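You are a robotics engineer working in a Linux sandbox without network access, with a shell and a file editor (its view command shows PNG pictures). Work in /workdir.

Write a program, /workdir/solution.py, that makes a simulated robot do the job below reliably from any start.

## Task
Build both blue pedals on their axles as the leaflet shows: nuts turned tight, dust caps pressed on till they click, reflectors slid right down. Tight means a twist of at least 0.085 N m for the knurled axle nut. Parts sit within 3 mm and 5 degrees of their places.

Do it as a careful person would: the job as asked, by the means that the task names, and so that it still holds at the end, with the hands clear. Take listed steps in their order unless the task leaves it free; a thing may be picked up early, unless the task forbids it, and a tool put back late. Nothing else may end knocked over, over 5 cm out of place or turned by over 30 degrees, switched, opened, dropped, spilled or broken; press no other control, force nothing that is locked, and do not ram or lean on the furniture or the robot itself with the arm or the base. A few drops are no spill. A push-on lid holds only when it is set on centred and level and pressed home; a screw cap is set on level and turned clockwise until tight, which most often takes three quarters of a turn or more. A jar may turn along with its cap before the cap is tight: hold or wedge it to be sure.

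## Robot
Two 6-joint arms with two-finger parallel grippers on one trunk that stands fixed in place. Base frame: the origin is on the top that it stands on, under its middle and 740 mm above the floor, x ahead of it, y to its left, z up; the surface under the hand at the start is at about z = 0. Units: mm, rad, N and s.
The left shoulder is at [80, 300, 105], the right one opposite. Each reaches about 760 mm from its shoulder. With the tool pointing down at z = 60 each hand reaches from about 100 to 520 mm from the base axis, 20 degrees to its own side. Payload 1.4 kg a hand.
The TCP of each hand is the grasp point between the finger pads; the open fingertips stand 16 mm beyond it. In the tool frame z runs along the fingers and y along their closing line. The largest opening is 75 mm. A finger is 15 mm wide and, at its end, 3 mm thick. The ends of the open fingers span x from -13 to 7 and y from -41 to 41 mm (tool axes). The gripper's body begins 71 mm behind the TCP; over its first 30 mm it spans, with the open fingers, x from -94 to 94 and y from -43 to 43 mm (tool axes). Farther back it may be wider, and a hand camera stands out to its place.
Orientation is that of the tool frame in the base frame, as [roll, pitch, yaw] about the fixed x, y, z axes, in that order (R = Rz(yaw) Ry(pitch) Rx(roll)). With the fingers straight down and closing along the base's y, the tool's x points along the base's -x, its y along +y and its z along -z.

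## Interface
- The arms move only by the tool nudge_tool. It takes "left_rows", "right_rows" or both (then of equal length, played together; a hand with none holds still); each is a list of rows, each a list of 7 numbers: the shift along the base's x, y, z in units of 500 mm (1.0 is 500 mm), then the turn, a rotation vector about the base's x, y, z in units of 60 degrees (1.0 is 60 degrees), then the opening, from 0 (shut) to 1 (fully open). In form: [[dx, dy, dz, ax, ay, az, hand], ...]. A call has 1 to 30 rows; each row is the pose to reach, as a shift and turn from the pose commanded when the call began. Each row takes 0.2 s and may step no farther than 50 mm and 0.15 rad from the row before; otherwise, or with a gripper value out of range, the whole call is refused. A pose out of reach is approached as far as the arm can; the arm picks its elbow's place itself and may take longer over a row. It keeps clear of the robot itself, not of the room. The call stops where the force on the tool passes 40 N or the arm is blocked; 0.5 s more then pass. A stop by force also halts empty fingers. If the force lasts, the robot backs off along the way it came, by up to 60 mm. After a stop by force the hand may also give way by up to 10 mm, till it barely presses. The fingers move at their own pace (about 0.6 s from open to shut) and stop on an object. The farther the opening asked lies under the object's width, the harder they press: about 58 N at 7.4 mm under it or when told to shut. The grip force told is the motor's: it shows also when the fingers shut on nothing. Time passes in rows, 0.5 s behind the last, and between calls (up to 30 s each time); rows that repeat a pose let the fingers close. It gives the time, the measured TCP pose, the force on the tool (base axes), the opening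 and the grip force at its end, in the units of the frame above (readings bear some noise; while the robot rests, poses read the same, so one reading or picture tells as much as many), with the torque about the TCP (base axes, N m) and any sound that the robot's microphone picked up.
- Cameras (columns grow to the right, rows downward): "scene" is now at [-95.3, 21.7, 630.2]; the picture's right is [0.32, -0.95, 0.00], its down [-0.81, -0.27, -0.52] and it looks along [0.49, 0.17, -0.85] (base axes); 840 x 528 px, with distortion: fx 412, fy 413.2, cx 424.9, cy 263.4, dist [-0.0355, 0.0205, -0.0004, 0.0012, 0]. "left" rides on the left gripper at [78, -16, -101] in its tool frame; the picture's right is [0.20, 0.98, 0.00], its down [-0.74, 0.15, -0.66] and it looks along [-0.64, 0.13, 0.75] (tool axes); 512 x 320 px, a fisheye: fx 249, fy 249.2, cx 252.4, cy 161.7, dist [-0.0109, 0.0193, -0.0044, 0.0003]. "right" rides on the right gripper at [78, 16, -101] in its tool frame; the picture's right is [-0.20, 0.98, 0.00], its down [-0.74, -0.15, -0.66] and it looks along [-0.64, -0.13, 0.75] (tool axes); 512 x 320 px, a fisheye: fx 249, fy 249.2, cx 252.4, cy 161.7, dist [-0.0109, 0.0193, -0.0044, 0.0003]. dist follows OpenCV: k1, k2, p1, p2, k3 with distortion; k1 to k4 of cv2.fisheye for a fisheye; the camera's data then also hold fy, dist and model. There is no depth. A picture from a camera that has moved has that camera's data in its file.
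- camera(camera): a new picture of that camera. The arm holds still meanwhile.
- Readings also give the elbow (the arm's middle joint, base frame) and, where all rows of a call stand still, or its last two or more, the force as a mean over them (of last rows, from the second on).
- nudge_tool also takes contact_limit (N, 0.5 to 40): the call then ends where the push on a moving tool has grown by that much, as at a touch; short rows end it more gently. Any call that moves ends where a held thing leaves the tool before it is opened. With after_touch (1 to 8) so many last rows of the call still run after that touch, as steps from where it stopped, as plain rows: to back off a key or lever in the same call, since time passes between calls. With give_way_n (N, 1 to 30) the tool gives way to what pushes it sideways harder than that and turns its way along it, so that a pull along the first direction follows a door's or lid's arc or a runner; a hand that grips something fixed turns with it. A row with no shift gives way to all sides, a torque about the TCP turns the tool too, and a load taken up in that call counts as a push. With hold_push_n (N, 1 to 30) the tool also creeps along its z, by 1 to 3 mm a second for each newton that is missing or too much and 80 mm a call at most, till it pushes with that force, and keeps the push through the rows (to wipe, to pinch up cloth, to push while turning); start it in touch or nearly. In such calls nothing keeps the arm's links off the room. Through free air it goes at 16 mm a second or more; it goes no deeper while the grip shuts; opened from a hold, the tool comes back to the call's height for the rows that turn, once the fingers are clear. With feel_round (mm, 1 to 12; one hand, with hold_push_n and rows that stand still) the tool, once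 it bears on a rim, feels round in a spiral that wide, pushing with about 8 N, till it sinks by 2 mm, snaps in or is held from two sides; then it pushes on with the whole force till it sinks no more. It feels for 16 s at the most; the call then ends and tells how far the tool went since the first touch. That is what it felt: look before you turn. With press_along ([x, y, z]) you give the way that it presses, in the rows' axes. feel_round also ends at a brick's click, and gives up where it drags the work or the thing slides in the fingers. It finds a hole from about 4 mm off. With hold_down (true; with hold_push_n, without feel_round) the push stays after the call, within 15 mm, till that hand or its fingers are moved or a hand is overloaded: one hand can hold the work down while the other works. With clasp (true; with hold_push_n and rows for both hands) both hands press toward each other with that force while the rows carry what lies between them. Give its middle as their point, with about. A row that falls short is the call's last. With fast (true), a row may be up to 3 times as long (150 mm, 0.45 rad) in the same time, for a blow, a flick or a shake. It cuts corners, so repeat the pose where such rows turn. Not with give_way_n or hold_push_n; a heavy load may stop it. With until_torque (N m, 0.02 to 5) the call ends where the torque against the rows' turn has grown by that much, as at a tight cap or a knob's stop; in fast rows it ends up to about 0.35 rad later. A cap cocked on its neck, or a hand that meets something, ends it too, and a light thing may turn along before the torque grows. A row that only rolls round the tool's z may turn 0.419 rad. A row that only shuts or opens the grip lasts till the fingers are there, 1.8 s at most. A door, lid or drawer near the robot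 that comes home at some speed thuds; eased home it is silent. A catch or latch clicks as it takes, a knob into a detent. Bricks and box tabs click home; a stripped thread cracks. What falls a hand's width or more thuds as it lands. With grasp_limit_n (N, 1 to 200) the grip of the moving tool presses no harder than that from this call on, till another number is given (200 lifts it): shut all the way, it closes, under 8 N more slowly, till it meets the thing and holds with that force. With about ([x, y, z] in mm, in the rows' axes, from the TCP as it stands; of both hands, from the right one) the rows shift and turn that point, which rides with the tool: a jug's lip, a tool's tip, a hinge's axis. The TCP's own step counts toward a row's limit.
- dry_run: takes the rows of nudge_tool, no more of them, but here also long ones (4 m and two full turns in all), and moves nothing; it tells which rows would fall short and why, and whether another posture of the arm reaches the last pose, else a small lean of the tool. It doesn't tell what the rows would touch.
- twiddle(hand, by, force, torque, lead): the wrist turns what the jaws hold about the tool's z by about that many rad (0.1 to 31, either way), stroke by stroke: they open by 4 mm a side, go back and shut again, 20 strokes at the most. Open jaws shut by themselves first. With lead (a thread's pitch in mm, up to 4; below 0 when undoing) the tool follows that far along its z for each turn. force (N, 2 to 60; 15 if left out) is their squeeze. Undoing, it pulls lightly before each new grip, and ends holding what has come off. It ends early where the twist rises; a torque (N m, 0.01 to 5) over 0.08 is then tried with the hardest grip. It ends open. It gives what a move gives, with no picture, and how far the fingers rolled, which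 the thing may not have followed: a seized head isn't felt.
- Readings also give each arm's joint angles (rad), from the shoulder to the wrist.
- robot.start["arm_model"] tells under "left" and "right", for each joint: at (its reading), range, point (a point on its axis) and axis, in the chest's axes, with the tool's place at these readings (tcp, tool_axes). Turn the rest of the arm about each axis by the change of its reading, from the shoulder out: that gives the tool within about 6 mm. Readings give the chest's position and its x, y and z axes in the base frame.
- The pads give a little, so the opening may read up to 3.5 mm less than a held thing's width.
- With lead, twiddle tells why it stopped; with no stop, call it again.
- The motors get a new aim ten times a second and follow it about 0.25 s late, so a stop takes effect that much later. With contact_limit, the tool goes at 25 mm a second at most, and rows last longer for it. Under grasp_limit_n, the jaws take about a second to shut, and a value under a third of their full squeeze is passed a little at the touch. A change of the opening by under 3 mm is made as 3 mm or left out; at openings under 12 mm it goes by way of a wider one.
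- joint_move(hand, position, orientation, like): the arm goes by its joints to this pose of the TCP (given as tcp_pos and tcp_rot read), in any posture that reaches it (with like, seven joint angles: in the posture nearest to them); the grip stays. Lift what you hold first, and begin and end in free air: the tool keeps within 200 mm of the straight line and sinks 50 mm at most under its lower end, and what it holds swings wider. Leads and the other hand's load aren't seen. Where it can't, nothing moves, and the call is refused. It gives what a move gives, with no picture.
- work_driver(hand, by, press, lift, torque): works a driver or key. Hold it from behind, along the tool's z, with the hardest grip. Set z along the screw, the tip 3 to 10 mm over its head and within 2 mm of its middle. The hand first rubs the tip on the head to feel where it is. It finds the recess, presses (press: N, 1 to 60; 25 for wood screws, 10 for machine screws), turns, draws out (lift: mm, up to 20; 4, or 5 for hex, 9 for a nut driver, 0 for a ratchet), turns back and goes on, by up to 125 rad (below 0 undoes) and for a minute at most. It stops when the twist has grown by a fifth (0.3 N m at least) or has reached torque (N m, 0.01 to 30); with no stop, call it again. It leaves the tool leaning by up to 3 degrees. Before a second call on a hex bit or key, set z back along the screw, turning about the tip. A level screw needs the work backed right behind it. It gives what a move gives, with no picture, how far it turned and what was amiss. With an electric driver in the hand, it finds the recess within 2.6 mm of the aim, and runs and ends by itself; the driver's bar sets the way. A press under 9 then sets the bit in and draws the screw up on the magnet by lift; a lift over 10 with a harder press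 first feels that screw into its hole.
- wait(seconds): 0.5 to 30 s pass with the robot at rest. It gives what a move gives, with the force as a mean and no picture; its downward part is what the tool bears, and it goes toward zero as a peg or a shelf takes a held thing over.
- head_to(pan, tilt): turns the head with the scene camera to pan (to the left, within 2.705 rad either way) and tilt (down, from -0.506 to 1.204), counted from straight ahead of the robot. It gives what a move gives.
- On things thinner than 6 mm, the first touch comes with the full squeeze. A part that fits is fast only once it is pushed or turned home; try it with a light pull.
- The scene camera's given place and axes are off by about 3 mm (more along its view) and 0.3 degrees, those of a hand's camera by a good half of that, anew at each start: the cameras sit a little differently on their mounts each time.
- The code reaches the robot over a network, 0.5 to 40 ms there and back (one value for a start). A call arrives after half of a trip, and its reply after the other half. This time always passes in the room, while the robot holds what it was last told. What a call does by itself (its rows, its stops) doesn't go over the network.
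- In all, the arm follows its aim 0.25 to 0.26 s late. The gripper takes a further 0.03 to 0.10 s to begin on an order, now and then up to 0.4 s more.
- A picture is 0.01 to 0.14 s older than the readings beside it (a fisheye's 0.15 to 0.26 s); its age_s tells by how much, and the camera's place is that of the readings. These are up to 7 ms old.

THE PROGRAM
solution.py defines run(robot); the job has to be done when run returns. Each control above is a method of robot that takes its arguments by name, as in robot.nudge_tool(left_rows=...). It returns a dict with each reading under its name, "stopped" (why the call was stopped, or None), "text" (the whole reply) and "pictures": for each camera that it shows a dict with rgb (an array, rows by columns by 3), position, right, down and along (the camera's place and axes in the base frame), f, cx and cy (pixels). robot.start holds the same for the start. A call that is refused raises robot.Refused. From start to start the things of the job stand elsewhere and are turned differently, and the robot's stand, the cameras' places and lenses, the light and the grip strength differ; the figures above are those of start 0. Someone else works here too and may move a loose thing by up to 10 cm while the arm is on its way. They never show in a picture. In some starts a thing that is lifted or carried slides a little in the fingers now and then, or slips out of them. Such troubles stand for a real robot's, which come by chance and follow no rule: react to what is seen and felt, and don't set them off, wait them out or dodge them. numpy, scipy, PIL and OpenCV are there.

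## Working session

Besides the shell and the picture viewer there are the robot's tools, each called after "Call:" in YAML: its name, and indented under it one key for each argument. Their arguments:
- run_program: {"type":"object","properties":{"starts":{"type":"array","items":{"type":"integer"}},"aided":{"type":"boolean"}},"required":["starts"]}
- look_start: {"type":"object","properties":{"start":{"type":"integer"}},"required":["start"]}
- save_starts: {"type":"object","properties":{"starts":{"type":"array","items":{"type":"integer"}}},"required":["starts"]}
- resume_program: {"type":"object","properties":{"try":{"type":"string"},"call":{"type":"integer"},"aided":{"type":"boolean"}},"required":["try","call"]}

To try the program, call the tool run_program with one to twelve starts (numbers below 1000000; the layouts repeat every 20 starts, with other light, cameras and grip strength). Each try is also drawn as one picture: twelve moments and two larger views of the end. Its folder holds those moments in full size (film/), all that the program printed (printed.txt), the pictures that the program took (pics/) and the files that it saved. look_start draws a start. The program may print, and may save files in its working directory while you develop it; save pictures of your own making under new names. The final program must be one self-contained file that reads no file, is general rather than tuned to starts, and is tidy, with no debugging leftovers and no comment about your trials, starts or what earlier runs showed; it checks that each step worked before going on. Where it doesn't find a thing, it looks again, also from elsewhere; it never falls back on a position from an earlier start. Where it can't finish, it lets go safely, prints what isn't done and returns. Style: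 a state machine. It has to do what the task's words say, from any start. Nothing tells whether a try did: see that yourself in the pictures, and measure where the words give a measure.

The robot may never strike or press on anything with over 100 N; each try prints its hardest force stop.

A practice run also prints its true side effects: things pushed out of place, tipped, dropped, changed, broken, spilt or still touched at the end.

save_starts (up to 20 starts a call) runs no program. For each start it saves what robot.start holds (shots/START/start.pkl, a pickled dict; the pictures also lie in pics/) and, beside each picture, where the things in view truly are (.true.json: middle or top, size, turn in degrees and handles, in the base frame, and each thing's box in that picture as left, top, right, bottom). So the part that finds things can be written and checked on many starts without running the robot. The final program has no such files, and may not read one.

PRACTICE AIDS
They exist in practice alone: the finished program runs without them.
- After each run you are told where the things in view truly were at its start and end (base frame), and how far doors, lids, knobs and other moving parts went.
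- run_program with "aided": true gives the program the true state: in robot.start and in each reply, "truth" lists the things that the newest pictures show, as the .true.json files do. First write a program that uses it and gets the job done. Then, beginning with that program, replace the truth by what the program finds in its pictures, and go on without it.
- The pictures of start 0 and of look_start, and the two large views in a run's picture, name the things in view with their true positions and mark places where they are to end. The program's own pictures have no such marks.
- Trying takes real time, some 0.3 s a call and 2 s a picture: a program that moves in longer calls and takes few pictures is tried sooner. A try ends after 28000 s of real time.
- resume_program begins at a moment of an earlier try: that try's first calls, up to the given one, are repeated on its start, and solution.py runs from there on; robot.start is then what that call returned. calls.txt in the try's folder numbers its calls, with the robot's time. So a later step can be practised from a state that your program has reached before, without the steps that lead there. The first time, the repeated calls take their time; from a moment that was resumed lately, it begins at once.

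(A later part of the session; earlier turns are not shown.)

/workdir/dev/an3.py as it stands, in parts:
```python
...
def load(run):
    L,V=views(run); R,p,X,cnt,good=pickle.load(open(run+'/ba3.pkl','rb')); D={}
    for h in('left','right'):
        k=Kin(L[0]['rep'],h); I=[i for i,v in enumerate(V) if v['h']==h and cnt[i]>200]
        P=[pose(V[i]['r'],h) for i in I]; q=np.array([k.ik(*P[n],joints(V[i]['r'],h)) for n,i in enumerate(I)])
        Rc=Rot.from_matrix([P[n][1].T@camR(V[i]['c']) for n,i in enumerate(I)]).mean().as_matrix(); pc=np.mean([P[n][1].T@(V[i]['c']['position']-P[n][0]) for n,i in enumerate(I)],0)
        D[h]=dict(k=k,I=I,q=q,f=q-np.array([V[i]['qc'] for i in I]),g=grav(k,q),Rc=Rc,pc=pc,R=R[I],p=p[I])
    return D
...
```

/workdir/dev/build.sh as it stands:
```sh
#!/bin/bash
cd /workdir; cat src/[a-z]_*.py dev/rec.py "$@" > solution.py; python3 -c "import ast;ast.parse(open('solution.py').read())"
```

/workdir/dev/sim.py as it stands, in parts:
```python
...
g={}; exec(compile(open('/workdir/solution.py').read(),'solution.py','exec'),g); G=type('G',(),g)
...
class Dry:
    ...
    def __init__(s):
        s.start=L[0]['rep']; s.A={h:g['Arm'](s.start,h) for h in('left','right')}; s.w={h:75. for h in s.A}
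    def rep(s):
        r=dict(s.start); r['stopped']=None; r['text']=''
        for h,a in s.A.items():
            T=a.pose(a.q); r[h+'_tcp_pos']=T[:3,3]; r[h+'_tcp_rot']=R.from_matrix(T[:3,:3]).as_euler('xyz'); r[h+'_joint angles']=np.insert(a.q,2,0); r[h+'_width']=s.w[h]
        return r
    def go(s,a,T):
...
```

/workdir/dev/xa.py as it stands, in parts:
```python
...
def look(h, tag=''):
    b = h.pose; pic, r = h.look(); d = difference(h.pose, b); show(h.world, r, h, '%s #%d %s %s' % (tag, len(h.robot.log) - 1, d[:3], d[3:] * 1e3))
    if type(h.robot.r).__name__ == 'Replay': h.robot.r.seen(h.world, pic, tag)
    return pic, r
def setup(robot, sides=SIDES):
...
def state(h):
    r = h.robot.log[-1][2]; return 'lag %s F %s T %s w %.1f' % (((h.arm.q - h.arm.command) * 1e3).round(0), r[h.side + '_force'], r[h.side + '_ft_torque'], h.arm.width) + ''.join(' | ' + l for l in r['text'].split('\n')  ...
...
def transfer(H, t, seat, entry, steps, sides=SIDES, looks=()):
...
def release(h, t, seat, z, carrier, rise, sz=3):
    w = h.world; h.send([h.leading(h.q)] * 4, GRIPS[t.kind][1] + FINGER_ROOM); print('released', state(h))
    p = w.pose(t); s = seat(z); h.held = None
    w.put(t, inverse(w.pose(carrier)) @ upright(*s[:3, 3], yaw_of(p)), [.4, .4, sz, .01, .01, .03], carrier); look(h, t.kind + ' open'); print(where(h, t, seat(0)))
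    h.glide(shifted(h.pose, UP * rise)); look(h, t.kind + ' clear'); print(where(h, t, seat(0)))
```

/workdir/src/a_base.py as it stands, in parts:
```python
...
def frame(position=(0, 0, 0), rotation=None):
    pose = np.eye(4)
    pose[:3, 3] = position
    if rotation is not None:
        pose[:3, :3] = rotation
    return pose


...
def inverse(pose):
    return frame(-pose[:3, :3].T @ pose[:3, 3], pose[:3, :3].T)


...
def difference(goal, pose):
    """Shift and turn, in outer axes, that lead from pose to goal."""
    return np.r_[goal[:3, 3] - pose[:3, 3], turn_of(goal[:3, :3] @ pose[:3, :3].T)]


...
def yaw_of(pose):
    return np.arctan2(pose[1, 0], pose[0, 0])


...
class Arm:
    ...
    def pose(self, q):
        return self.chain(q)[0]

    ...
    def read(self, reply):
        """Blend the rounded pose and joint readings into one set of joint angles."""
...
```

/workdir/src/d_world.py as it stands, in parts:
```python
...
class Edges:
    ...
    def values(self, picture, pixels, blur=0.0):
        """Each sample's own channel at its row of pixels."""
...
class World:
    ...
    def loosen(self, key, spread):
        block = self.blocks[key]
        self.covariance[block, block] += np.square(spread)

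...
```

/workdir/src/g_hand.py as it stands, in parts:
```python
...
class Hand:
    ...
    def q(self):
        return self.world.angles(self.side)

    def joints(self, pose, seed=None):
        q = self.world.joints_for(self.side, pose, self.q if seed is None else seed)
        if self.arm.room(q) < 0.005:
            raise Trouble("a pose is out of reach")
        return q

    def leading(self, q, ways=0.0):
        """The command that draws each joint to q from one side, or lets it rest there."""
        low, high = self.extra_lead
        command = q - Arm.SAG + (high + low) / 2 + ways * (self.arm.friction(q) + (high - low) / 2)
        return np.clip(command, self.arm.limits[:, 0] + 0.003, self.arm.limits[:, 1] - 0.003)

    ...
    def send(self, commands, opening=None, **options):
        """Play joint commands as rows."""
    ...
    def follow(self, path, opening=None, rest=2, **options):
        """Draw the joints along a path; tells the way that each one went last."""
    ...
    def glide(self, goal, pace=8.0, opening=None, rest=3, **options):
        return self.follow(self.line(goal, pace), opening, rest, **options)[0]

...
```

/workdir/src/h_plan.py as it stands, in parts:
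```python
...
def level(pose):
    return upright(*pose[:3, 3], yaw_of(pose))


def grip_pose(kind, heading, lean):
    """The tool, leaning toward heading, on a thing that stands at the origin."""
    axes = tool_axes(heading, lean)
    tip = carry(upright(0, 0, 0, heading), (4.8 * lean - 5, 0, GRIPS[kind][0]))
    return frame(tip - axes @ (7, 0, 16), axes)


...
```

View /workdir/v/a.png

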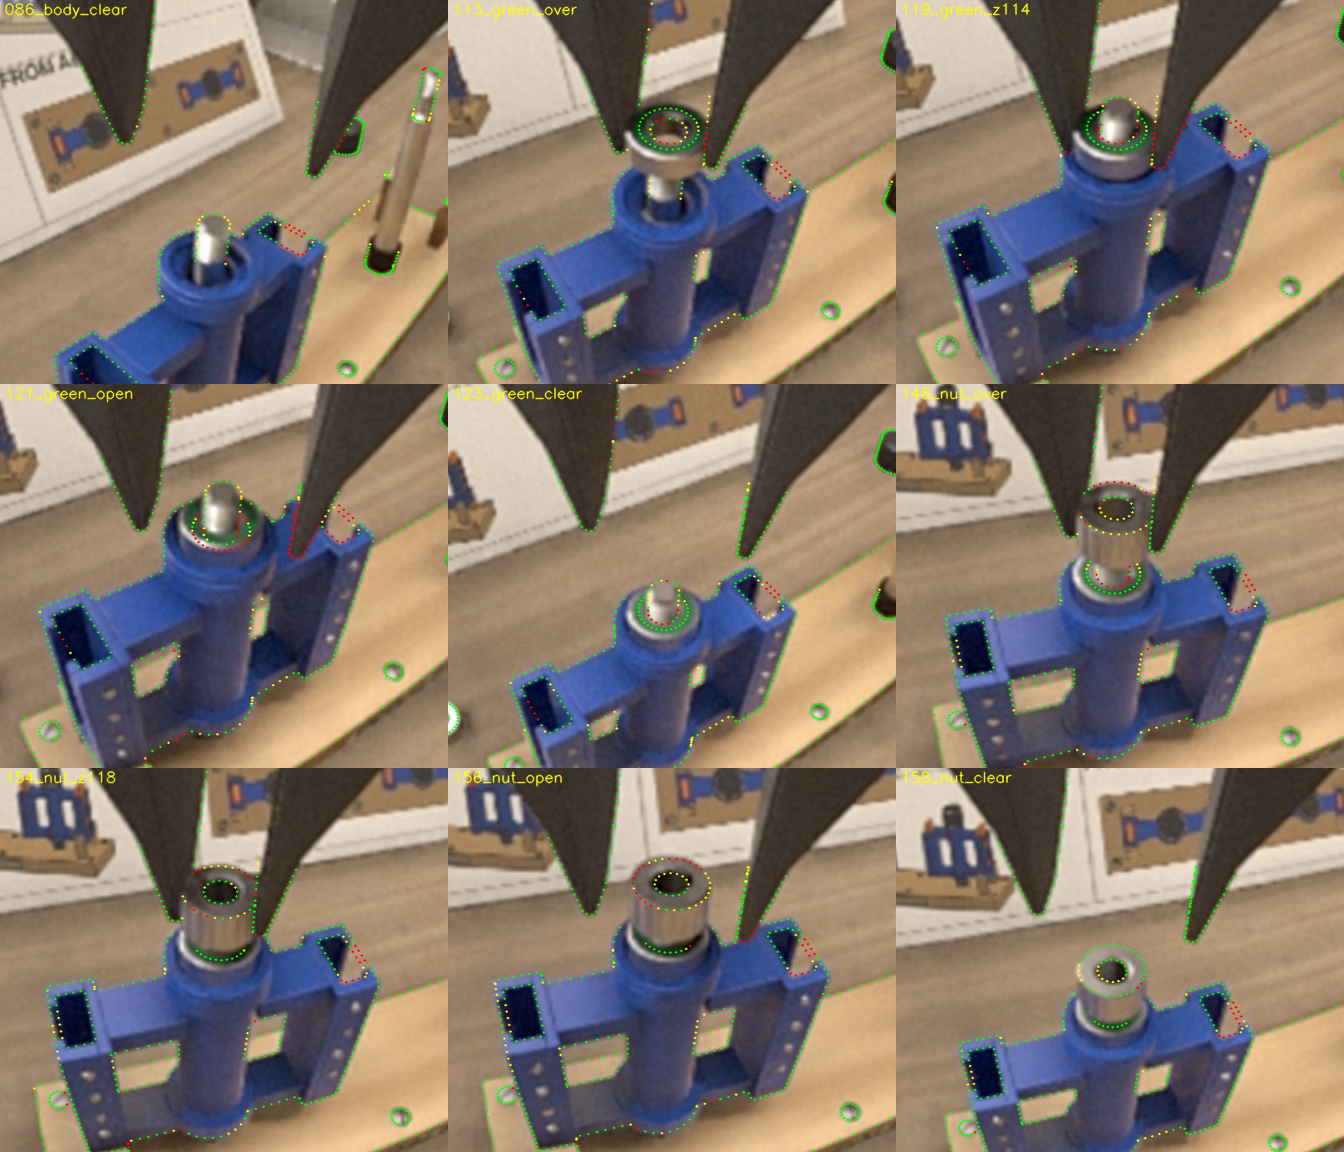

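```bash
cd /workdir; head -12 runs/013_start0/calls.txt | cut -c1-150; tail -3 runs/013_start0/calls.txt | cut -c1-150; python3 - <<'E'
import pickle
L=pickle.load(open('runs/013_start0/log.pkl','rb'))
print(len(L)); print(L[153][2]['text']); print(L[153][2].keys()); m=L[0][2]['arm_model']['left']; print(m)
E
```

```text
1 0.9 s joint_move
2 2.9 s nudge_tool
3 3.8 s joint_move
4 5.7 s nudge_tool
5 7.0 s head_to
6 8.0 s wait
7 8.0 s camera
8 15.1 s nudge_tool
9 15.2 s camera
10 19.7 s nudge_tool
11 19.7 s camera
12 24.8 s nudge_tool
156 286.6 s camera
157 289.2 s nudge_tool
158 289.2 s camera
159
time: 284.9
left_tcp_pos: [385.4, 124.6, 147.4]
left_tcp_rot: [3.13, 0.25, 2.608]
left_force: [3.2, -2.1, 8.8]
left_mean force: [3.53, -2.04, 7.81]
left_ft_torque: [0.07, 0.1, 0.02]
left_width: 16.3
left_gripper_force: 57.8
left_joint angles: [0.501, 0.319, 0.0, 1.351, 1.222, 1.576, -0.031]
left_elbow: [150.1, 250.9, 356.0]
right_tcp_pos: [310.9, -395.1, 215.7]
right_tcp_rot: [-3.135, 0.312, 2.793]
right_force: [4.1, -0.7, 2.7]
right_mean force: [3.46, -0.52, 2.58]
right_ft_torque: [0.01, -0.08, -0.04]
right_width: 74.9
right_gripper_force: 0.0
right_joint angles: [-0.358, -0.073, 0.0, 1.522, 1.382, 1.576, -0.007]
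right_elbow: [61.1, -300.1, 367.9]
left joints allow a turn about the tool's z of: [2.094, -2.094]
chest position: [-0.0, 0.1, 105.2]
chest axes: [[1.0, 0.0, 0.0001], [0.0, 1.0, 0.0], [-0.0001, 0.0, 1.0]]
head pan, tilt: [0.0, 0.998]
dict_keys(['stopped', 'text', 'time', 'left_tcp_pos', 'left_tcp_rot', 'left_force', 'left_mean force', 'left_ft_torque', 'left_width', 'left_gripper_force', 'left_joint angles', 'left_elbow', 'right_tcp_pos', 'right_tcp_rot', 'right_force', 'right_mean force', 'right_ft_torque', 'right_width', 'right_gripper_force', 'right_joint angles', 'right_elbow', "left joints allow a turn about the tool's z of", 'chest position', 'chest axes', 'head pan, tilt', 'truth', 'pictures'])
{'at': [0.01309, 0.43284, 0.0, 1.3357, 1.37026, 1.55299, 0.01763], 'range': [[-2.58309, 3.01942], [-1.53589, 2.05949], [0.0, 0.0], [0.03491, 3.05433], [-1.53589, 1.53589], [0.03491, 3.10669], [-2.05949, 2.05949]], 'point': [[60.0, 300.0, -40.9], [80.0, 299.7, 0.0], [80.0, 299.7, 0.0], [190.7, 298.3, 239.7], [442.7, 294.9, 250.4], [482.4, 294.4, 176.5], [443.0, 294.3, 141.1]], 'axis': [[0.0, 0.0, -1.0], [0.0132, 0.9999, 0.0], [0.0, 0.0, 0.0], [0.0132, 0.9999, 0.0], [0.0132, 0.9999, 0.0], [0.9999, -0.0132, 0.003], [-0.0028, 0.0178, 0.9998]], 'slides': [False, False, False, False, False, False, False], 'tcp': [399.4, 291.8, 10.0], 'tool_axes': [[-1.0, -0.0045, -0.0027], [-0.0045, 0.9998, -0.0178], [0.0028, -0.0178, -0.9998]]}
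```

```bash
cd /workdir; export OMP_NUM_THREADS=1 OPENBLAS_NUM_THREADS=1; python3 - <<'E'
import pickle
L=pickle.load(open('runs/013_start0/log.pkl','rb'))
print(L[153][2]['pictures'].keys(), len(L[153][2]['truth']))
E
cat > dev/rec.py <<'E'


import pickle, time
np.set_printoptions(precision=2, suppress=True, linewidth=200)
rad = np.radians; deg = np.degrees
PREFIX = None
_print = print
def print(*a, **k):
    if not Recorder.quiet: _print(*a, **k)
class Recorder:
    quiet = False
    def __init__(s, robot):
        s.r = robot; s.Refused = getattr(robot, 'Refused', ValueError)
        s.prefix = pickle.load(open('/workdir/runs/%s/log.pkl' % PREFIX[0], 'rb'))[:PREFIX[1] + 1] if PREFIX and type(robot).__name__ != 'Replay' else []
        s.start = s.prefix[0][2] if s.prefix else robot.start; s.log = [('start', {}, s.start)]; Recorder.quiet = bool(s.prefix)
    def __getattr__(s, name):
        def f(**k):
            if len(s.log) < len(s.prefix):
                assert s.prefix[len(s.log)][0] == name, ('prefix diverges', len(s.log)); rep = s.prefix[len(s.log)][2]
            else: rep = getattr(s.r, name)(**k)
            s.log.append((name, k, rep)); Recorder.quiet = len(s.log) < len(s.prefix); return rep
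        return f
def run(robot):
    r = Recorder(robot)
    try: main(r)
    finally:
        if type(robot).__name__ not in ('Replay', 'Dry'): pickle.dump(r.log, open('log.pkl', 'wb'))
E
cat > dev/x3.py <<'E'
PREFIX = ('013_start0', 158)
def true_of(robot, name, near):
    T = [t for t in robot.log[-1][2].get('truth', []) if t['name'] == name and np.hypot(*(np.array(t['centre'][:2]) - near[:2])) < 25]
    return [(t['foot_top_z'][0], t['yaw'], t['tilt']) for t in T]
def main(robot):
    w, H, P = setup(robot, ['left']); jig = P['jig'][0]; S = ['left']
    leftmost = lambda k: max(P[k], key=lambda t: w.pose(t)[1, 3])
    axle = lambda z: level(w.pose(jig) @ frame((70 * np.sign(w.pose(jig)[1, 0]), 0, z)))
    t = leftmost('red'); h, hd = transfer(H, t, axle, 128, (115, 98, 64), S); release(h, t, axle, 34, jig, 80)
    t = leftmost('body'); h, hd = transfer(H, t, axle, 128, (122, 114, 108, 102, 96, 85, 55, 46, 40, 35, 30), S, (108, 46)); release(h, t, axle, 35, jig, 45)
    t = leftmost('green'); h, hd = transfer(H, t, axle, 128, (125, 121, 117, 114), S, (121,)); release(h, t, axle, 110, jig, 35)
    t = leftmost('nut'); h, hd = transfer(H, t, axle, 128, (127, 125, 122, 118), S, (125,))
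    z = (inverse(axle(0)) @ w.pose(t))[2, 3]; print('nut at', z)
    release(h, t, axle, z, jig, 30)
    more(robot, w, H, P, h, t, axle)
def more(robot, w, H, P, h, t, axle):
    out = np.arctan2(*(axle(0)[:3, 3] - h.arm.foot)[1::-1]) - yaw_of(axle(0)); lean = rad(15); span = rad(50)
    nz = lambda: (inverse(axle(0)) @ w.pose(t))[2, 3]
    at = lambda a, z: axle(z) @ grip_pose('nut', out + a, lean)
    h.glide(at(span, nz() + 15)); look(h); h.glide(at(span, nz()), pace=4)
    for k in range(16):
        w.loosen(t, [0, 0, 0.7, 0, 0, 0]); look(h); z = nz()
        print(k, 'z %.1f' % z, true_of(robot, 'knurled axle nut', axle(0)[:3, 3]), true_of(robot, 'small green bearing', axle(0)[:3, 3]), 'off', difference(h.pose, at(span, z))[:3])
        h.send([h.leading(h.q)] * 7, 0, grasp_limit_n=15); print('  shut', state(h))
        for part in np.split(np.linspace(span, -span, 21)[1:], 2):
            path = [h.q]
            for a in part: path.append(h.joints(at(a, z - 0.3), path[-1]))
            h.follow(path[1:], rest=3); print('  turn', difference(h.pose, at(a, z - 0.3))[:3], state(h))
        h.send([h.leading(h.q)] * 4, 18 + 10); path = [h.q]
        for a in np.linspace(-span, span, 16)[1:]: path.append(h.joints(at(a, z - 0.3), path[-1]))
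        h.follow(path[1:], rest=3)
E
dev/build.sh dev/xa.py dev/x3.py && time python3 dev/sim.py 0 | tail -8
```

```text
dict_keys([]) 16
  look nut clear #158 [0.25 0.34 0.22] [ 0.54 -1.27 -0.06] bod 0.87/8 bod 0.72/41 jig 0.79/34 cap 0.92/11 nut 0.73/10 nut 0.82/10 fin 0.92/11 fin 0.96/8
[  0.32  -0.09 126.19] tilt [0.2  0.03] yaw -105.1
  look  #160 [0. 0. 0.] [0. 0. 0.] cap 0.00/6 fin 0.00/11 fin 0.00/8
  look  #163 [0. 0. 0.] [0. 0. 0.] cap 0.00/6 fin 0.00/11 fin 0.00/8
0 z 126.2 [] [] off [ 13.74 159.01 -52.9 ]
  shut lag [-488.  406. -302.   96. -121.   13.] F [-0.2, 0.6, -1.1] T [-0.01, -0.02, 0.0] w 20.0Traceback (most recent call last):
  File "/workdir/dev/sim.py", line 30, in <module>
    os.chdir('/tmp'); g['run'](Dry()); print('dry run ok')
                      ~~~~~~~~^^^^^^^
  File "solution.py", line 1161, in run
    try: main(r)
         ~~~~^^^
  File "solution.py", line 1247, in main
    more(robot, w, H, P, h, t, axle)
    ~~~~^^^^^^^^^^^^^^^^^^^^^^^^^^^^
  File "solution.py", line 1260, in more
    h.follow(path[1:], rest=3); print('  turn', difference(h.pose, at(a, z - 0.3))[:3], state(h))
    ~~~~~~~~^^^^^^^^^^^^^^^^^^
  File "solution.py", line 1010, in follow
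    return self.send(commands + commands[-1:] * rest, opening, **options), ways
           ~~~~~~~~~^^^^^^^^^^^^^^^^^^^^^^^^^^^^^^^^^^^^^^^^^^^^^^^^^^^^^
  File "solution.py", line 982, in send
    reply = self.robot.nudge_tool(**{self.side + "_rows": rows}, **options)
  File "solution.py", line 1156, in f
    else: rep = getattr(s.r, name)(**k)
                ~~~~~~~~~~~~~~~~~~^^^^^
  File "/workdir/dev/sim.py", line 24, in nudge_tool
    for m in M[1:]: s.go(a,g['frame'](T[:3,3]+m[:3]*500,g['turn'](m[3:6]*np.pi/3)@T[:3,:3])); s.w[h]=max(m[6]*75,float(os.environ.get('W',20)))
                    ~~~~^^^^^^^^^^^^^^^^^^^^^^^^^^^^^^^^^^^^^^^^^^^^^^^^^^^^^^^^^^^^^^^^^^^^
  File "/workdir/dev/sim.py", line 16, in go
    a.command=a.joints_for(T,a.command); assert a.room(a.command)>=0,('limit',a.command); a.q=np.clip(a.q,a.command+a.SAG-a.FRICTION,a.command+a.SAG+a.FRICTION)
                                                ^^^^^^^^^^^^^^^^^^^^
AssertionError: ('limit', array([-0.7 ,  1.09,  0.69,  1.55,  1.41,  0.96]))

real	0m20.106s
user	0m20.085s
sys	0m0.203s
```

```bash
cd /workdir; export OMP_NUM_THREADS=1 OPENBLAS_NUM_THREADS=1; python3 - <<'E'
s=open('dev/sim.py').read()
s=s.replace("s.w={h:75. for h in s.A}\n","s.w={h:75. for h in s.A}\n        if g.get('PREFIX'):\n            P=pickle.load(open('/workdir/runs/%s/log.pkl'%g['PREFIX'][0],'rb'))\n            last=[p[2] for p in P[:g['PREFIX'][1]+1] if 'left_tcp_pos' in p[2]][-1]\n            for a in s.A.values(): a.read(last); a.command=a.q.copy()\n")
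open('dev/sim.py','w').write(s)
E
python3 dev/sim.py 0 | tail -5
```

```text
15 z 126.2 [] [] off [ 0.85 -0.13 -5.86]
  shut lag [ 3. -7.  6. -1.  5.  1.] F [-0.2, 0.6, -1.1] T [-0.01, -0.02, 0.0] w 20.0
  turn [-1.17  0.98 12.25] lag [  8. -17.   4.   3.  17.  12.] F [-0.2, 0.6, -1.1] T [-0.01, -0.02, 0.0] w 20.0
  turn [ 0.85  0.02 -5.23] lag [ -1. -15.  34. -32.  -2.   7.] F [-0.2, 0.6, -1.1] T [-0.01, -0.02, 0.0] w 20.0
dry run ok
```

Call:
resume_program:
  try: "013_start0"
  call: 158
  aided: true

```text
start 0: the program ran to its end; ended at 608 s after 115 calls; force stops 0; side effects: none; picture: runs/014_start0/film.png
truly, at the start (base frame, mm): large red bearing middle [256.0, 127.0, 17.0], turned -90.0 degrees; pedal body middle [165.0, 217.0, 39.0], turned 153.0 degrees; small green bearing middle [256.0, 182.0, 17.0], turned -90.0 degrees; pedal reflector middle [255.0, 71.0, 37.0], turned -90.0 degrees; pedal reflector middle [255.0, 35.0, 37.0], turned -90.0 degrees; large red bearing middle [254.0, -93.0, 17.0], turned -90.0 degrees; pedal body middle [258.0, -205.0, 39.0], turned 177.0 degrees; small green bearing middle [253.0, -148.0, 17.0], turned -90.0 degrees; pedal reflector middle [255.0, -1.0, 37.0], turned -90.0 degrees; pedal reflector middle [254.0, -37.0, 37.0], turned -90.0 degrees; knurled axle nut middle [448.0, 201.0, 6.0], turned 96.0 degrees; pedal dust cap middle [286.0, 262.0, 11.0], turned 53.0 degrees; knurled axle nut middle [427.0, -150.0, 6.0], turned 131.0 degrees; pedal dust cap middle [476.0, -131.0, 11.0], turned 128.0 degrees; arbor spacer middle [425.0, -300.0, 6.0], turned -90.0 degrees; arbor spacer middle [315.0, -400.0, 77.0], turned -90.0 degrees
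truly, at the end (base frame, mm): pedal body middle [385.0, 130.0, 76.0], turned 90.0 degrees; small green bearing middle [385.0, 130.0, 117.0], turned -105.0 degrees; pedal reflector middle [255.0, 71.0, 37.0], turned -90.0 degrees; pedal reflector middle [255.0, 35.0, 37.0], turned -90.0 degrees; large red bearing middle [254.0, -93.0, 17.0], turned -90.0 degrees; pedal body middle [258.0, -205.0, 39.0], turned 177.0 degrees; small green bearing middle [253.0, -148.0, 17.0], turned -90.0 degrees; pedal reflector middle [255.0, -1.0, 37.0], turned -90.0 degrees; pedal reflector middle [254.0, -37.0, 37.0], turned -90.0 degrees; knurled axle nut middle [385.0, 130.0, 127.0], turned -68.0 degrees; pedal dust cap middle [286.0, 262.0, 11.0], turned 53.0 degrees; knurled axle nut middle [427.0, -150.0, 6.0], turned 131.0 degrees; pedal dust cap middle [476.0, -131.0, 11.0], turned 128.0 degrees; arbor spacer middle [315.0, -400.0, 77.0], turned -90.0 degrees; steel wire wheel middle [315.0, -400.0, 65.0], turned -90.0 degrees; pedal parts board middle [255.0, 17.0, 12.0], turned -90.0 degrees
[-0.04  0.17 -0.01] [ 0.72  0.12 -0.16] bod 0.73/41 jig 0.84/12 cap 0.95/11 nut 0.79/10 fin 0.91/9 fin 0.88/8
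11 z 123.3 [(123.0, 66.0, 0)] [(113.0, -105.0, 3)] off [-1.02 -0.36  0.23]
  shut lag [-1.  2.  6. -1.  2. -1.] F [2.1, -1.5, 0.3] T [-0.02, 0.03, 0.04] w 16.6
  turn [-0.85  0.69  1.15] lag [  8.  29. -13.  27.  17.  10.] F [4.7, -2.6, 3.0] T [0.08, 0.09, 0.11] w 16.6
  turn [-0.66  0.87  0.09] lag [  7. -24.  24. -19.  21.  14.] F [-6.4, 2.3, 0.1] T [0.01, -0.17, 0.08] w 16.6
  look  #246 [-0.05  0.22  0.05] [0.54 0.2  0.24] bod 0.74/41 jig 0.83/12 cap 0.96/11 nut 0.76/10 fin 0.95/9 fin 0.90/8
12 z 123.0 [(122.0, -33.0, 0)] [(113.0, -105.0, 3)] off [-0.69  0.58  0.11]
  shut lag [ 2.  3.  5. -2.  0.  1.] F [1.2, 0.2, -0.2] T [-0.06, -0.03, 0.0] w 17.0
  turn [-0.31  0.58  1.2 ] lag [  8.  26. -10.  21.  19.  15.] F [5.0, -3.8, 3.0] T [0.12, 0.05, 0.07] w 17.0
  turn [-0.07  1.08  0.05] lag [  6. -24.  25. -21.  16.  12.] F [-3.5, 1.3, -0.5] T [0.04, -0.09, 0.06] w 17.0
  look  #253 [-0.22  0.31 -0.21] [1.04 1.3  0.3 ] bod 0.74/41 jig 0.84/13 cap 0.95/11 nut 0.79/10 fin 0.91/9 fin 0.87/8
13 z 122.8 [(122.0, -131.0, 0)] [(113.0, -105.0, 3)] off [-0.91  0.68  0.25]
  shut lag [ 0.  2.  7. -3. -1.  1.] F [0.5, 0.5, 0.0] T [-0.07, -0.04, -0.02] w 17.0
  turn [-0.49  0.78  1.01] lag [  7.  30. -14.  27.  17.  10.] F [4.4, -2.8, 2.9] T [0.15, 0.03, 0.08] w 17.0
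  turn [-0.5   0.51  0.21] lag [  9. -20.  18. -15.  24.  17.] F [-5.1, 2.5, 0.0] T [0.04, -0.08, 0.07] w 17.0
  look  #260 [ 0.12  0.29 -0.02] [ 0.37 -0.08  0.89] bod 0.75/41 jig 0.85/13 cap 0.95/11 nut 0.76/10 fin 0.94/9 fin 0.87/8
14 z 122.5 [(122.0, 130.0, 0)] [(113.0, -105.0, 3)] off [-0.8   0.56 -0.17]
  shut lag [ 0.  3.  5. -3. -1.  1.] F [0.9, 0.8, 0.1] T [-0.11, -0.04, 0.04] w 16.6
  turn [-0.38  0.66  0.4 ] lag [  8.  31. -14.  26.  20.  15.] F [4.8, -2.9, 1.4] T [0.0, 0.09, 0.05] w 16.6
  turn [-0.32  1.12 -0.45] lag [  7. -25.  28. -24.  20.  17.] F [-5.4, 1.9, 0.6] T [0.02, -0.05, 0.07] w 16.6
  look  #267 [ 0.02  0.14 -0.  ] [0.02 0.13 0.82] bod 0.75/41 jig 0.84/13 cap 0.95/11 nut 0.77/10 fin 0.94/9 fin 0.90/8
15 z 122.2 [(121.0, 29.0, 0)] [(113.0, -105.0, 3)] off [-0.57  0.77  0.17]
  shut lag [-0.  3.  6. -3. -2.  1.] F [0.3, -0.2, -0.9] T [-0.09, -0.07, 0.0] w 17.0
  turn [-0.3   0.61  1.04] lag [ 8. 26. -9. 21. 19. 11.] F [3.3, -3.7, 0.8] T [0.12, -0.01, 0.08] w 17.0
  turn [ 0.07  0.97 -0.09] lag [  6. -22.  22. -19.  17.  11.] F [-4.6, 0.8, -0.2] T [0.05, -0.08, 0.11] w 17.0
```

```bash
cd /workdir; grep -E "^[0-9]+ z|turn" runs/014_start0/printed.txt | cut -c1-150; ls runs/014_start0; head -3 runs/014_start0/calls.txt; tail -2 runs/014_start0/calls.txt
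```

```text
0 z 126.4 [(126.0, 78.0, 0)] [(113.0, -105.0, 3)] off [-0.41 -0.29  1.53]
  turn [-0.74  0.59  2.05] lag [ 9. 23. -7. 22. 20. 13.] F [5.3, -3.8, 3.3] T [0.11, 0.05, 0.09] w 17.0
  turn [-0.11  1.03  1.15] lag [  7. -25.  21. -18.  18.  13.] F [-5.0, 2.7, -0.3] T [-0.01, -0.1, 0.09] w 17.0
1 z 126.1 [(125.0, -22.0, 0)] [(113.0, -105.0, 3)] off [0.05 0.73 0.28]
  turn [0.16 0.18 1.12] lag [  8.  29. -15.  24.  20.  15.] F [3.2, -2.7, 2.4] T [0.1, 0.02, 0.07] w 16.6
  turn [0.07 0.24 0.2 ] lag [  9. -19.  16. -15.  20.  12.] F [-6.2, 1.4, -1.4] T [0.01, -0.12, 0.1] w 16.6
2 z 125.7 [(125.0, -122.0, 0)] [(113.0, -105.0, 3)] off [-0.17  0.09  0.25]
  turn [-0.23  0.44  1.12] lag [  8.  28. -12.  24.  18.  10.] F [5.6, -4.0, 3.4] T [0.14, 0.01, 0.09] w 17.0
  turn [-0.28 -0.02  0.24] lag [ 10. -19.  16. -15.  24.  16.] F [-4.6, 0.0, -0.8] T [0.03, -0.06, 0.08] w 17.0
3 z 125.5 [(125.0, 141.0, 0)] [(113.0, -105.0, 3)] off [-0.05 -0.49  0.34]
  turn [-0.3   0.67  1.28] lag [  8.  28. -13.  25.  20.  13.] F [4.4, -4.5, 2.7] T [0.1, 0.06, 0.06] w 17.3
  turn [-0.22  0.11  0.13] lag [ 10. -21.  19. -18.  25.  20.] F [-5.6, 1.5, -0.4] T [0.03, -0.09, 0.08] w 17.3
4 z 125.3 [(125.0, 42.0, 0)] [(113.0, -105.0, 3)] off [-0.33  0.27 -0.  ]
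  turn [-0.15  0.36  0.9 ] lag [ 9. 26. -9. 19. 19. 11.] F [5.2, -2.9, 2.6] T [0.1, 0.05, 0.08] w 17.0
  turn [-0.51 -0.11 -0.06] lag [ 10. -20.  19. -17.  23.  14.] F [-4.9, 1.4, 0.0] T [0.03, 0.01, 0.11] w 17.0
5 z 125.0 [(124.0, -59.0, 0)] [(113.0, -105.0, 3)] off [-0.66 -0.07 -0.06]
  turn [-0.65  0.62  0.75] lag [  8.  31. -15.  28.  19.  17.] F [4.2, -3.7, 0.8] T [0.13, 0.04, 0.08] w 17.0
  turn [-0.1   1.1  -0.03] lag [  8. -28.  30. -26.  21.  14.] F [-6.4, 1.8, 0.7] T [0.04, -0.13, 0.07] w 17.0
6 z 124.7 [(124.0, -157.0, 0)] [(113.0, -105.0, 3)] off [ 0.01 -0.2  -0.2 ]
  turn [0.04 0.59 0.62] lag [  6.  28. -11.  21.  16.  11.] F [5.4, -3.4, 1.2] T [0.13, 0.02, 0.11] w 17.0
  turn [-0.07  0.67 -0.44] lag [  7. -23.  25. -23.  18.  14.] F [-4.5, 2.1, 0.7] T [0.08, -0.1, 0.05] w 17.0
7 z 124.4 [(124.0, 105.0, 0)] [(113.0, -105.0, 3)] off [-0.63  0.15  0.41]
  turn [-0.52  0.57  1.15] lag [ 8. 26. -9. 21. 19. 13.] F [2.5, -2.2, 2.1] T [0.04, 0.01, 0.08] w 17.0
  turn [-0.43  0.41  0.2 ] lag [  9. -20.  18. -14.  24.  12.] F [-5.7, 1.8, 0.5] T [0.02, -0.07, 0.08] w 17.0
8 z 124.1 [(123.0, 4.0, 0)] [(113.0, -105.0, 3)] off [-0.77  0.57  0.19]
  turn [-0.55  0.64  1.  ] lag [ 8. 23. -5. 17. 19. 15.] F [2.3, -1.8, 2.0] T [-0.05, -0.06, 0.06] w 17.0
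  turn [-0.44  0.38  0.07] lag [  9. -20.  19. -16.  24.  17.] F [-5.2, 2.3, 0.5] T [0.04, -0.19, 0.07] w 17.0
9 z 123.9 [(123.0, -95.0, 0)] [(113.0, -105.0, 3)] off [-0.44  0.64 -0.26]
  turn [-0.2   0.41  0.63] lag [  8.  29. -12.  22.  17.  11.] F [3.6, -4.2, 1.8] T [0.11, 0.05, 0.11] w 17.0
  turn [-0.38  0.09 -0.17] lag [  9. -20.  20. -18.  22.  14.] F [-3.5, 1.6, -0.3] T [0.0, -0.09, 0.07] w 17.0
10 z 123.6 [(123.0, 167.0, 0)] [(113.0, -105.0, 3)] off [-0.73  0.36  0.2 ]
  turn [-0.45  0.58  1.03] lag [  8.  30. -15.  26.  21.  16.] F [5.4, -3.9, 1.9] T [0.07, 0.08, 0.11] w 17.0
  turn [-0.13  1.28  0.32] lag [  7. -24.  22. -19.  19.  15.] F [-6.1, 2.1, 0.5] T [0.02, -0.12, 0.11] w 17.0
11 z 123.3 [(123.0, 66.0, 0)] [(113.0, -105.0, 3)] off [-1.02 -0.36  0.23]
  turn [-0.85  0.69  1.15] lag [  8.  29. -13.  27.  17.  10.] F [4.7, -2.6, 3.0] T [0.08, 0.09, 0.11] w 16.6
  turn [-0.66  0.87  0.09] lag [  7. -24.  24. -19.  21.  14.] F [-6.4, 2.3, 0.1] T [0.01, -0.17, 0.08] w 16.6
12 z 123.0 [(122.0, -33.0, 0)] [(113.0, -105.0, 3)] off [-0.69  0.58  0.11]
  turn [-0.31  0.58  1.2 ] lag [  8.  26. -10.  21.  19.  15.] F [5.0, -3.8, 3.0] T [0.12, 0.05, 0.07] w 17.0
  turn [-0.07  1.08  0.05] lag [  6. -24.  25. -21.  16.  12.] F [-3.5, 1.3, -0.5] T [0.04, -0.09, 0.06] w 17.0
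13 z 122.8 [(122.0, -131.0, 0)] [(113.0, -105.0, 3)] off [-0.91  0.68  0.25]
  turn [-0.49  0.78  1.01] lag [  7.  30. -14.  27.  17.  10.] F [4.4, -2.8, 2.9] T [0.15, 0.03, 0.08] w 17.0
  turn [-0.5   0.51  0.21] lag [  9. -20.  18. -15.  24.  17.] F [-5.1, 2.5, 0.0] T [0.04, -0.08, 0.07] w 17.0
14 z 122.5 [(122.0, 130.0, 0)] [(113.0, -105.0, 3)] off [-0.8   0.56 -0.17]
  turn [-0.38  0.66  0.4 ] lag [  8.  31. -14.  26.  20.  15.] F [4.8, -2.9, 1.4] T [0.0, 0.09, 0.05] w 16.6
  turn [-0.32  1.12 -0.45] lag [  7. -25.  28. -24.  20.  17.] F [-5.4, 1.9, 0.6] T [0.02, -0.05, 0.07] w 16.6
15 z 122.2 [(121.0, 29.0, 0)] [(113.0, -105.0, 3)] off [-0.57  0.77  0.17]
  turn [-0.3   0.61  1.04] lag [ 8. 26. -9. 21. 19. 11.] F [3.3, -3.7, 0.8] T [0.12, -0.01, 0.08] w 17.0
  turn [ 0.07  0.97 -0.09] lag [  6. -22.  22. -19.  17.  11.] F [-4.6, 0.8, -0.2] T [0.05, -0.08, 0.11] w 17.0
calls.txt
film
film.png
log.pkl
pics
printed.txt
solution.py
1 0.9 s joint_move
2 2.9 s nudge_tool
3 3.8 s joint_move
272 606.8 s nudge_tool
273 608.1 s nudge_tool
```

```bash
cd /workdir; export OMP_NUM_THREADS=1 OPENBLAS_NUM_THREADS=1; sed "s/PREFIX = ('013_start0', 158)/PREFIX = ('014_start0', 273)/" dev/x3.py > dev/x4.py; cat >> dev/x4.py <<'E'
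    for k, force in enumerate((15, 15, 15, 15, 15, 15, 15, 15, 25, 40, 200, 200)):
        w.loosen(t, [0, 0, 0.7, 0, 0, 0]); look(h); z = nz()
        print(k, force, 'z %.1f' % z, true_of(robot, 'knurled axle nut', axle(0)[:3, 3]), true_of(robot, 'small green bearing', axle(0)[:3, 3]), true_of(robot, 'pedal body', axle(0)[:3, 3]))
        h.send([h.leading(h.q)] * 7, 0, grasp_limit_n=force)
        for part in np.split(np.linspace(span, -span, 21)[1:], 5):
            path = [h.q]
            for a in part: path.append(h.joints(at(a, z - 0.3), path[-1]))
            h.follow(path[1:], rest=3); print('  turn %.0f' % deg(difference(h.pose, at(a, z - 0.3))[5]), state(h), h.arm.grip)
        h.send([h.leading(h.q)] * 4, 18 + 10); path = [h.q]
        for a in np.linspace(-span, span, 16)[1:]: path.append(h.joints(at(a, z - 0.3), path[-1]))
        h.follow(path[1:], rest=3)
    look(h); print(true_of(robot, 'knurled axle nut', axle(0)[:3, 3]))
E
dev/build.sh dev/xa.py dev/x4.py && python3 dev/sim.py 0 | tail -2
```

```text
[]
dry run ok
```

Call:
resume_program:
  try: "014_start0"
  call: 273
  aided: true

```text
start 0: the program ran to its end; ended at 903 s after 121 calls; force stops 0; side effects: none; picture: runs/015_start0/film.png
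truly, at the start (base frame, mm): large red bearing middle [256.0, 127.0, 17.0], turned -90.0 degrees; pedal body middle [165.0, 217.0, 39.0], turned 153.0 degrees; small green bearing middle [256.0, 182.0, 17.0], turned -90.0 degrees; pedal reflector middle [255.0, 71.0, 37.0], turned -90.0 degrees; pedal reflector middle [255.0, 35.0, 37.0], turned -90.0 degrees; large red bearing middle [254.0, -93.0, 17.0], turned -90.0 degrees; pedal body middle [258.0, -205.0, 39.0], turned 177.0 degrees; small green bearing middle [253.0, -148.0, 17.0], turned -90.0 degrees; pedal reflector middle [255.0, -1.0, 37.0], turned -90.0 degrees; pedal reflector middle [254.0, -37.0, 37.0], turned -90.0 degrees; knurled axle nut middle [448.0, 201.0, 6.0], turned 96.0 degrees; pedal dust cap middle [286.0, 262.0, 11.0], turned 53.0 degrees; knurled axle nut middle [427.0, -150.0, 6.0], turned 131.0 degrees; pedal dust cap middle [476.0, -131.0, 11.0], turned 128.0 degrees; arbor spacer middle [425.0, -300.0, 6.0], turned -90.0 degrees; arbor spacer middle [315.0, -400.0, 77.0], turned -90.0 degrees
truly, at the end (base frame, mm): pedal body middle [385.0, 130.0, 76.0], turned 89.0 degrees; small green bearing middle [385.0, 130.0, 116.0], turned -107.0 degrees; pedal reflector middle [255.0, 71.0, 37.0], turned -90.0 degrees; pedal reflector middle [255.0, 35.0, 37.0], turned -90.0 degrees; large red bearing middle [254.0, -93.0, 17.0], turned -90.0 degrees; pedal body middle [258.0, -205.0, 39.0], turned 177.0 degrees; small green bearing middle [253.0, -148.0, 17.0], turned -90.0 degrees; pedal reflector middle [255.0, -1.0, 37.0], turned -90.0 degrees; pedal reflector middle [254.0, -37.0, 37.0], turned -90.0 degrees; knurled axle nut middle [385.0, 130.0, 125.0], turned 78.0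 degrees; pedal dust cap middle [286.0, 262.0, 11.0], turned 53.0 degrees; knurled axle nut middle [427.0, -150.0, 6.0], turned 131.0 degrees; pedal dust cap middle [476.0, -131.0, 11.0], turned 128.0 degrees; arbor spacer middle [315.0, -400.0, 77.0], turned -90.0 degrees; steel wire wheel middle [315.0, -400.0, 65.0], turned -90.0 degrees; pedal parts board middle [255.0, 17.0, 12.0], turned -90.0 degrees
06, 0.04, 0.14] w 17.0 23.6
  turn 1 lag [ -0. -26. -10. -21.  22.  29.] F [-0.5, -0.2, 2.5] T [0.0, -0.09, 0.23] w 17.0 23.4
  turn 0 lag [ -1. -25.  24. -25.  22.  25.] F [-3.8, 2.4, -0.4] T [-0.02, -0.06, 0.21] w 16.6 22.4
  turn 0 lag [  6. -25.  24. -22.  17.  17.] F [-6.3, 2.4, -0.5] T [0.0, -0.12, 0.13] w 17.0 23.8
  look  #364 [-0.    0.08  0.16] [-0.3  -0.15  0.47] bod 0.57/41 jig 0.84/13 cap 0.94/11 nut 0.67/10 fin 0.94/9 fin 0.88/8
9 40 z 120.5 [(120.0, 78.0, 0)] [(113.0, -107.0, 0)] [(37.0, 89.0, 0)]
  turn 1 lag [  5.  27. -10.  22.  13.  26.] F [4.1, -3.3, 1.8] T [0.06, 0.02, 0.24] w 16.6 34.4
  turn 1 lag [-10.  28. -12.  24.  17.  25.] F [3.4, -0.6, 0.2] T [0.05, 0.04, 0.21] w 16.6 36.3
  turn 1 lag [ -0. -25.  -7. -21.  24.  37.] F [-1.2, 0.6, 1.5] T [-0.04, -0.08, 0.32] w 16.6 36.7
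  turn 1 lag [  7. -24.  25. -24.  19.  27.] F [-4.6, 1.5, -0.2] T [0.03, -0.06, 0.23] w 16.6 34.4
  turn 0 lag [ -0. -25.  25. -24.  22.  24.] F [-4.9, 2.0, -0.3] T [0.01, -0.09, 0.19] w 16.6 36.7
  look  #374 [0.2  0.06 0.24] [-0.5  -0.94  0.59] bod 0.58/41 jig 0.87/13 cap 0.93/11 nut 0.71/10 fin 0.94/9 fin 0.87/8
10 200 z 120.6 [(120.0, 78.0, 0)] [(113.0, -107.0, 0)] [(37.0, 89.0, 0)]
  turn 1 lag [  7.  28. -12.  22.  20.  35.] F [4.4, -4.2, 1.6] T [0.09, 0.12, 0.25] w 16.3 57.8
  turn 1 lag [-1. 25. -7. 18. 22. 28.] F [2.9, -2.6, 0.8] T [-0.02, 0.09, 0.26] w 16.6 58.4
  turn 2 lag [  7. -25.  26. -25.  25.  57.] F [-3.5, 0.9, -0.4] T [0.02, -0.1, 0.47] w 16.6 58.0
  turn 1 lag [ -1. -25.  26. -25.  22.  36.] F [-4.3, 1.6, 1.1] T [-0.01, -0.08, 0.25] w 16.3 58.6
  turn 1 lag [  4. -25.  26. -23.  20.  35.] F [-5.6, 1.0, -0.1] T [0.03, -0.1, 0.29] w 16.6 57.8
  look  #384 [0.11 0.32 0.31] [ 0.04 -0.62  0.92] bod 0.59/40 jig 0.88/13 cap 0.94/11 nut 0.67/10 fin 0.92/9 fin 0.82/8
11 200 z 120.6 [(120.0, 78.0, 0)] [(113.0, -107.0, 0)] [(37.0, 89.0, 0)]
  turn 1 lag [ 7. 26. -7. 19. 19. 33.] F [4.2, -4.3, 2.1] T [0.11, 0.07, 0.29] w 16.3 57.7
  turn 1 lag [-1. 24. -4. 20. 22. 30.] F [4.7, -3.3, 1.6] T [-0.03, 0.05, 0.29] w 16.6 57.8
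  turn 2 lag [  6. -22.  25. -21.  23.  52.] F [-5.8, 1.1, -0.7] T [0.01, -0.12, 0.46] w 16.6 58.0
  turn 1 lag [ -1. -21.  23. -17.  24.  34.] F [-5.5, 2.9, 0.5] T [0.01, -0.1, 0.29] w 16.3 57.6
  turn 1 lag [  0. -25.  28. -26.  27.  33.] F [-4.6, 3.2, -0.8] T [-0.01, -0.01, 0.28] w 16.6 58.0
  look  #394 [-0.08  0.14  0.22] [-0.29  0.09  0.88] bod 0.58/41 jig 0.88/13 cap 0.94/11 nut 0.69/10 fin 0.91/9 fin 0.84/8
[(120.0, 78.0, 0)]
```

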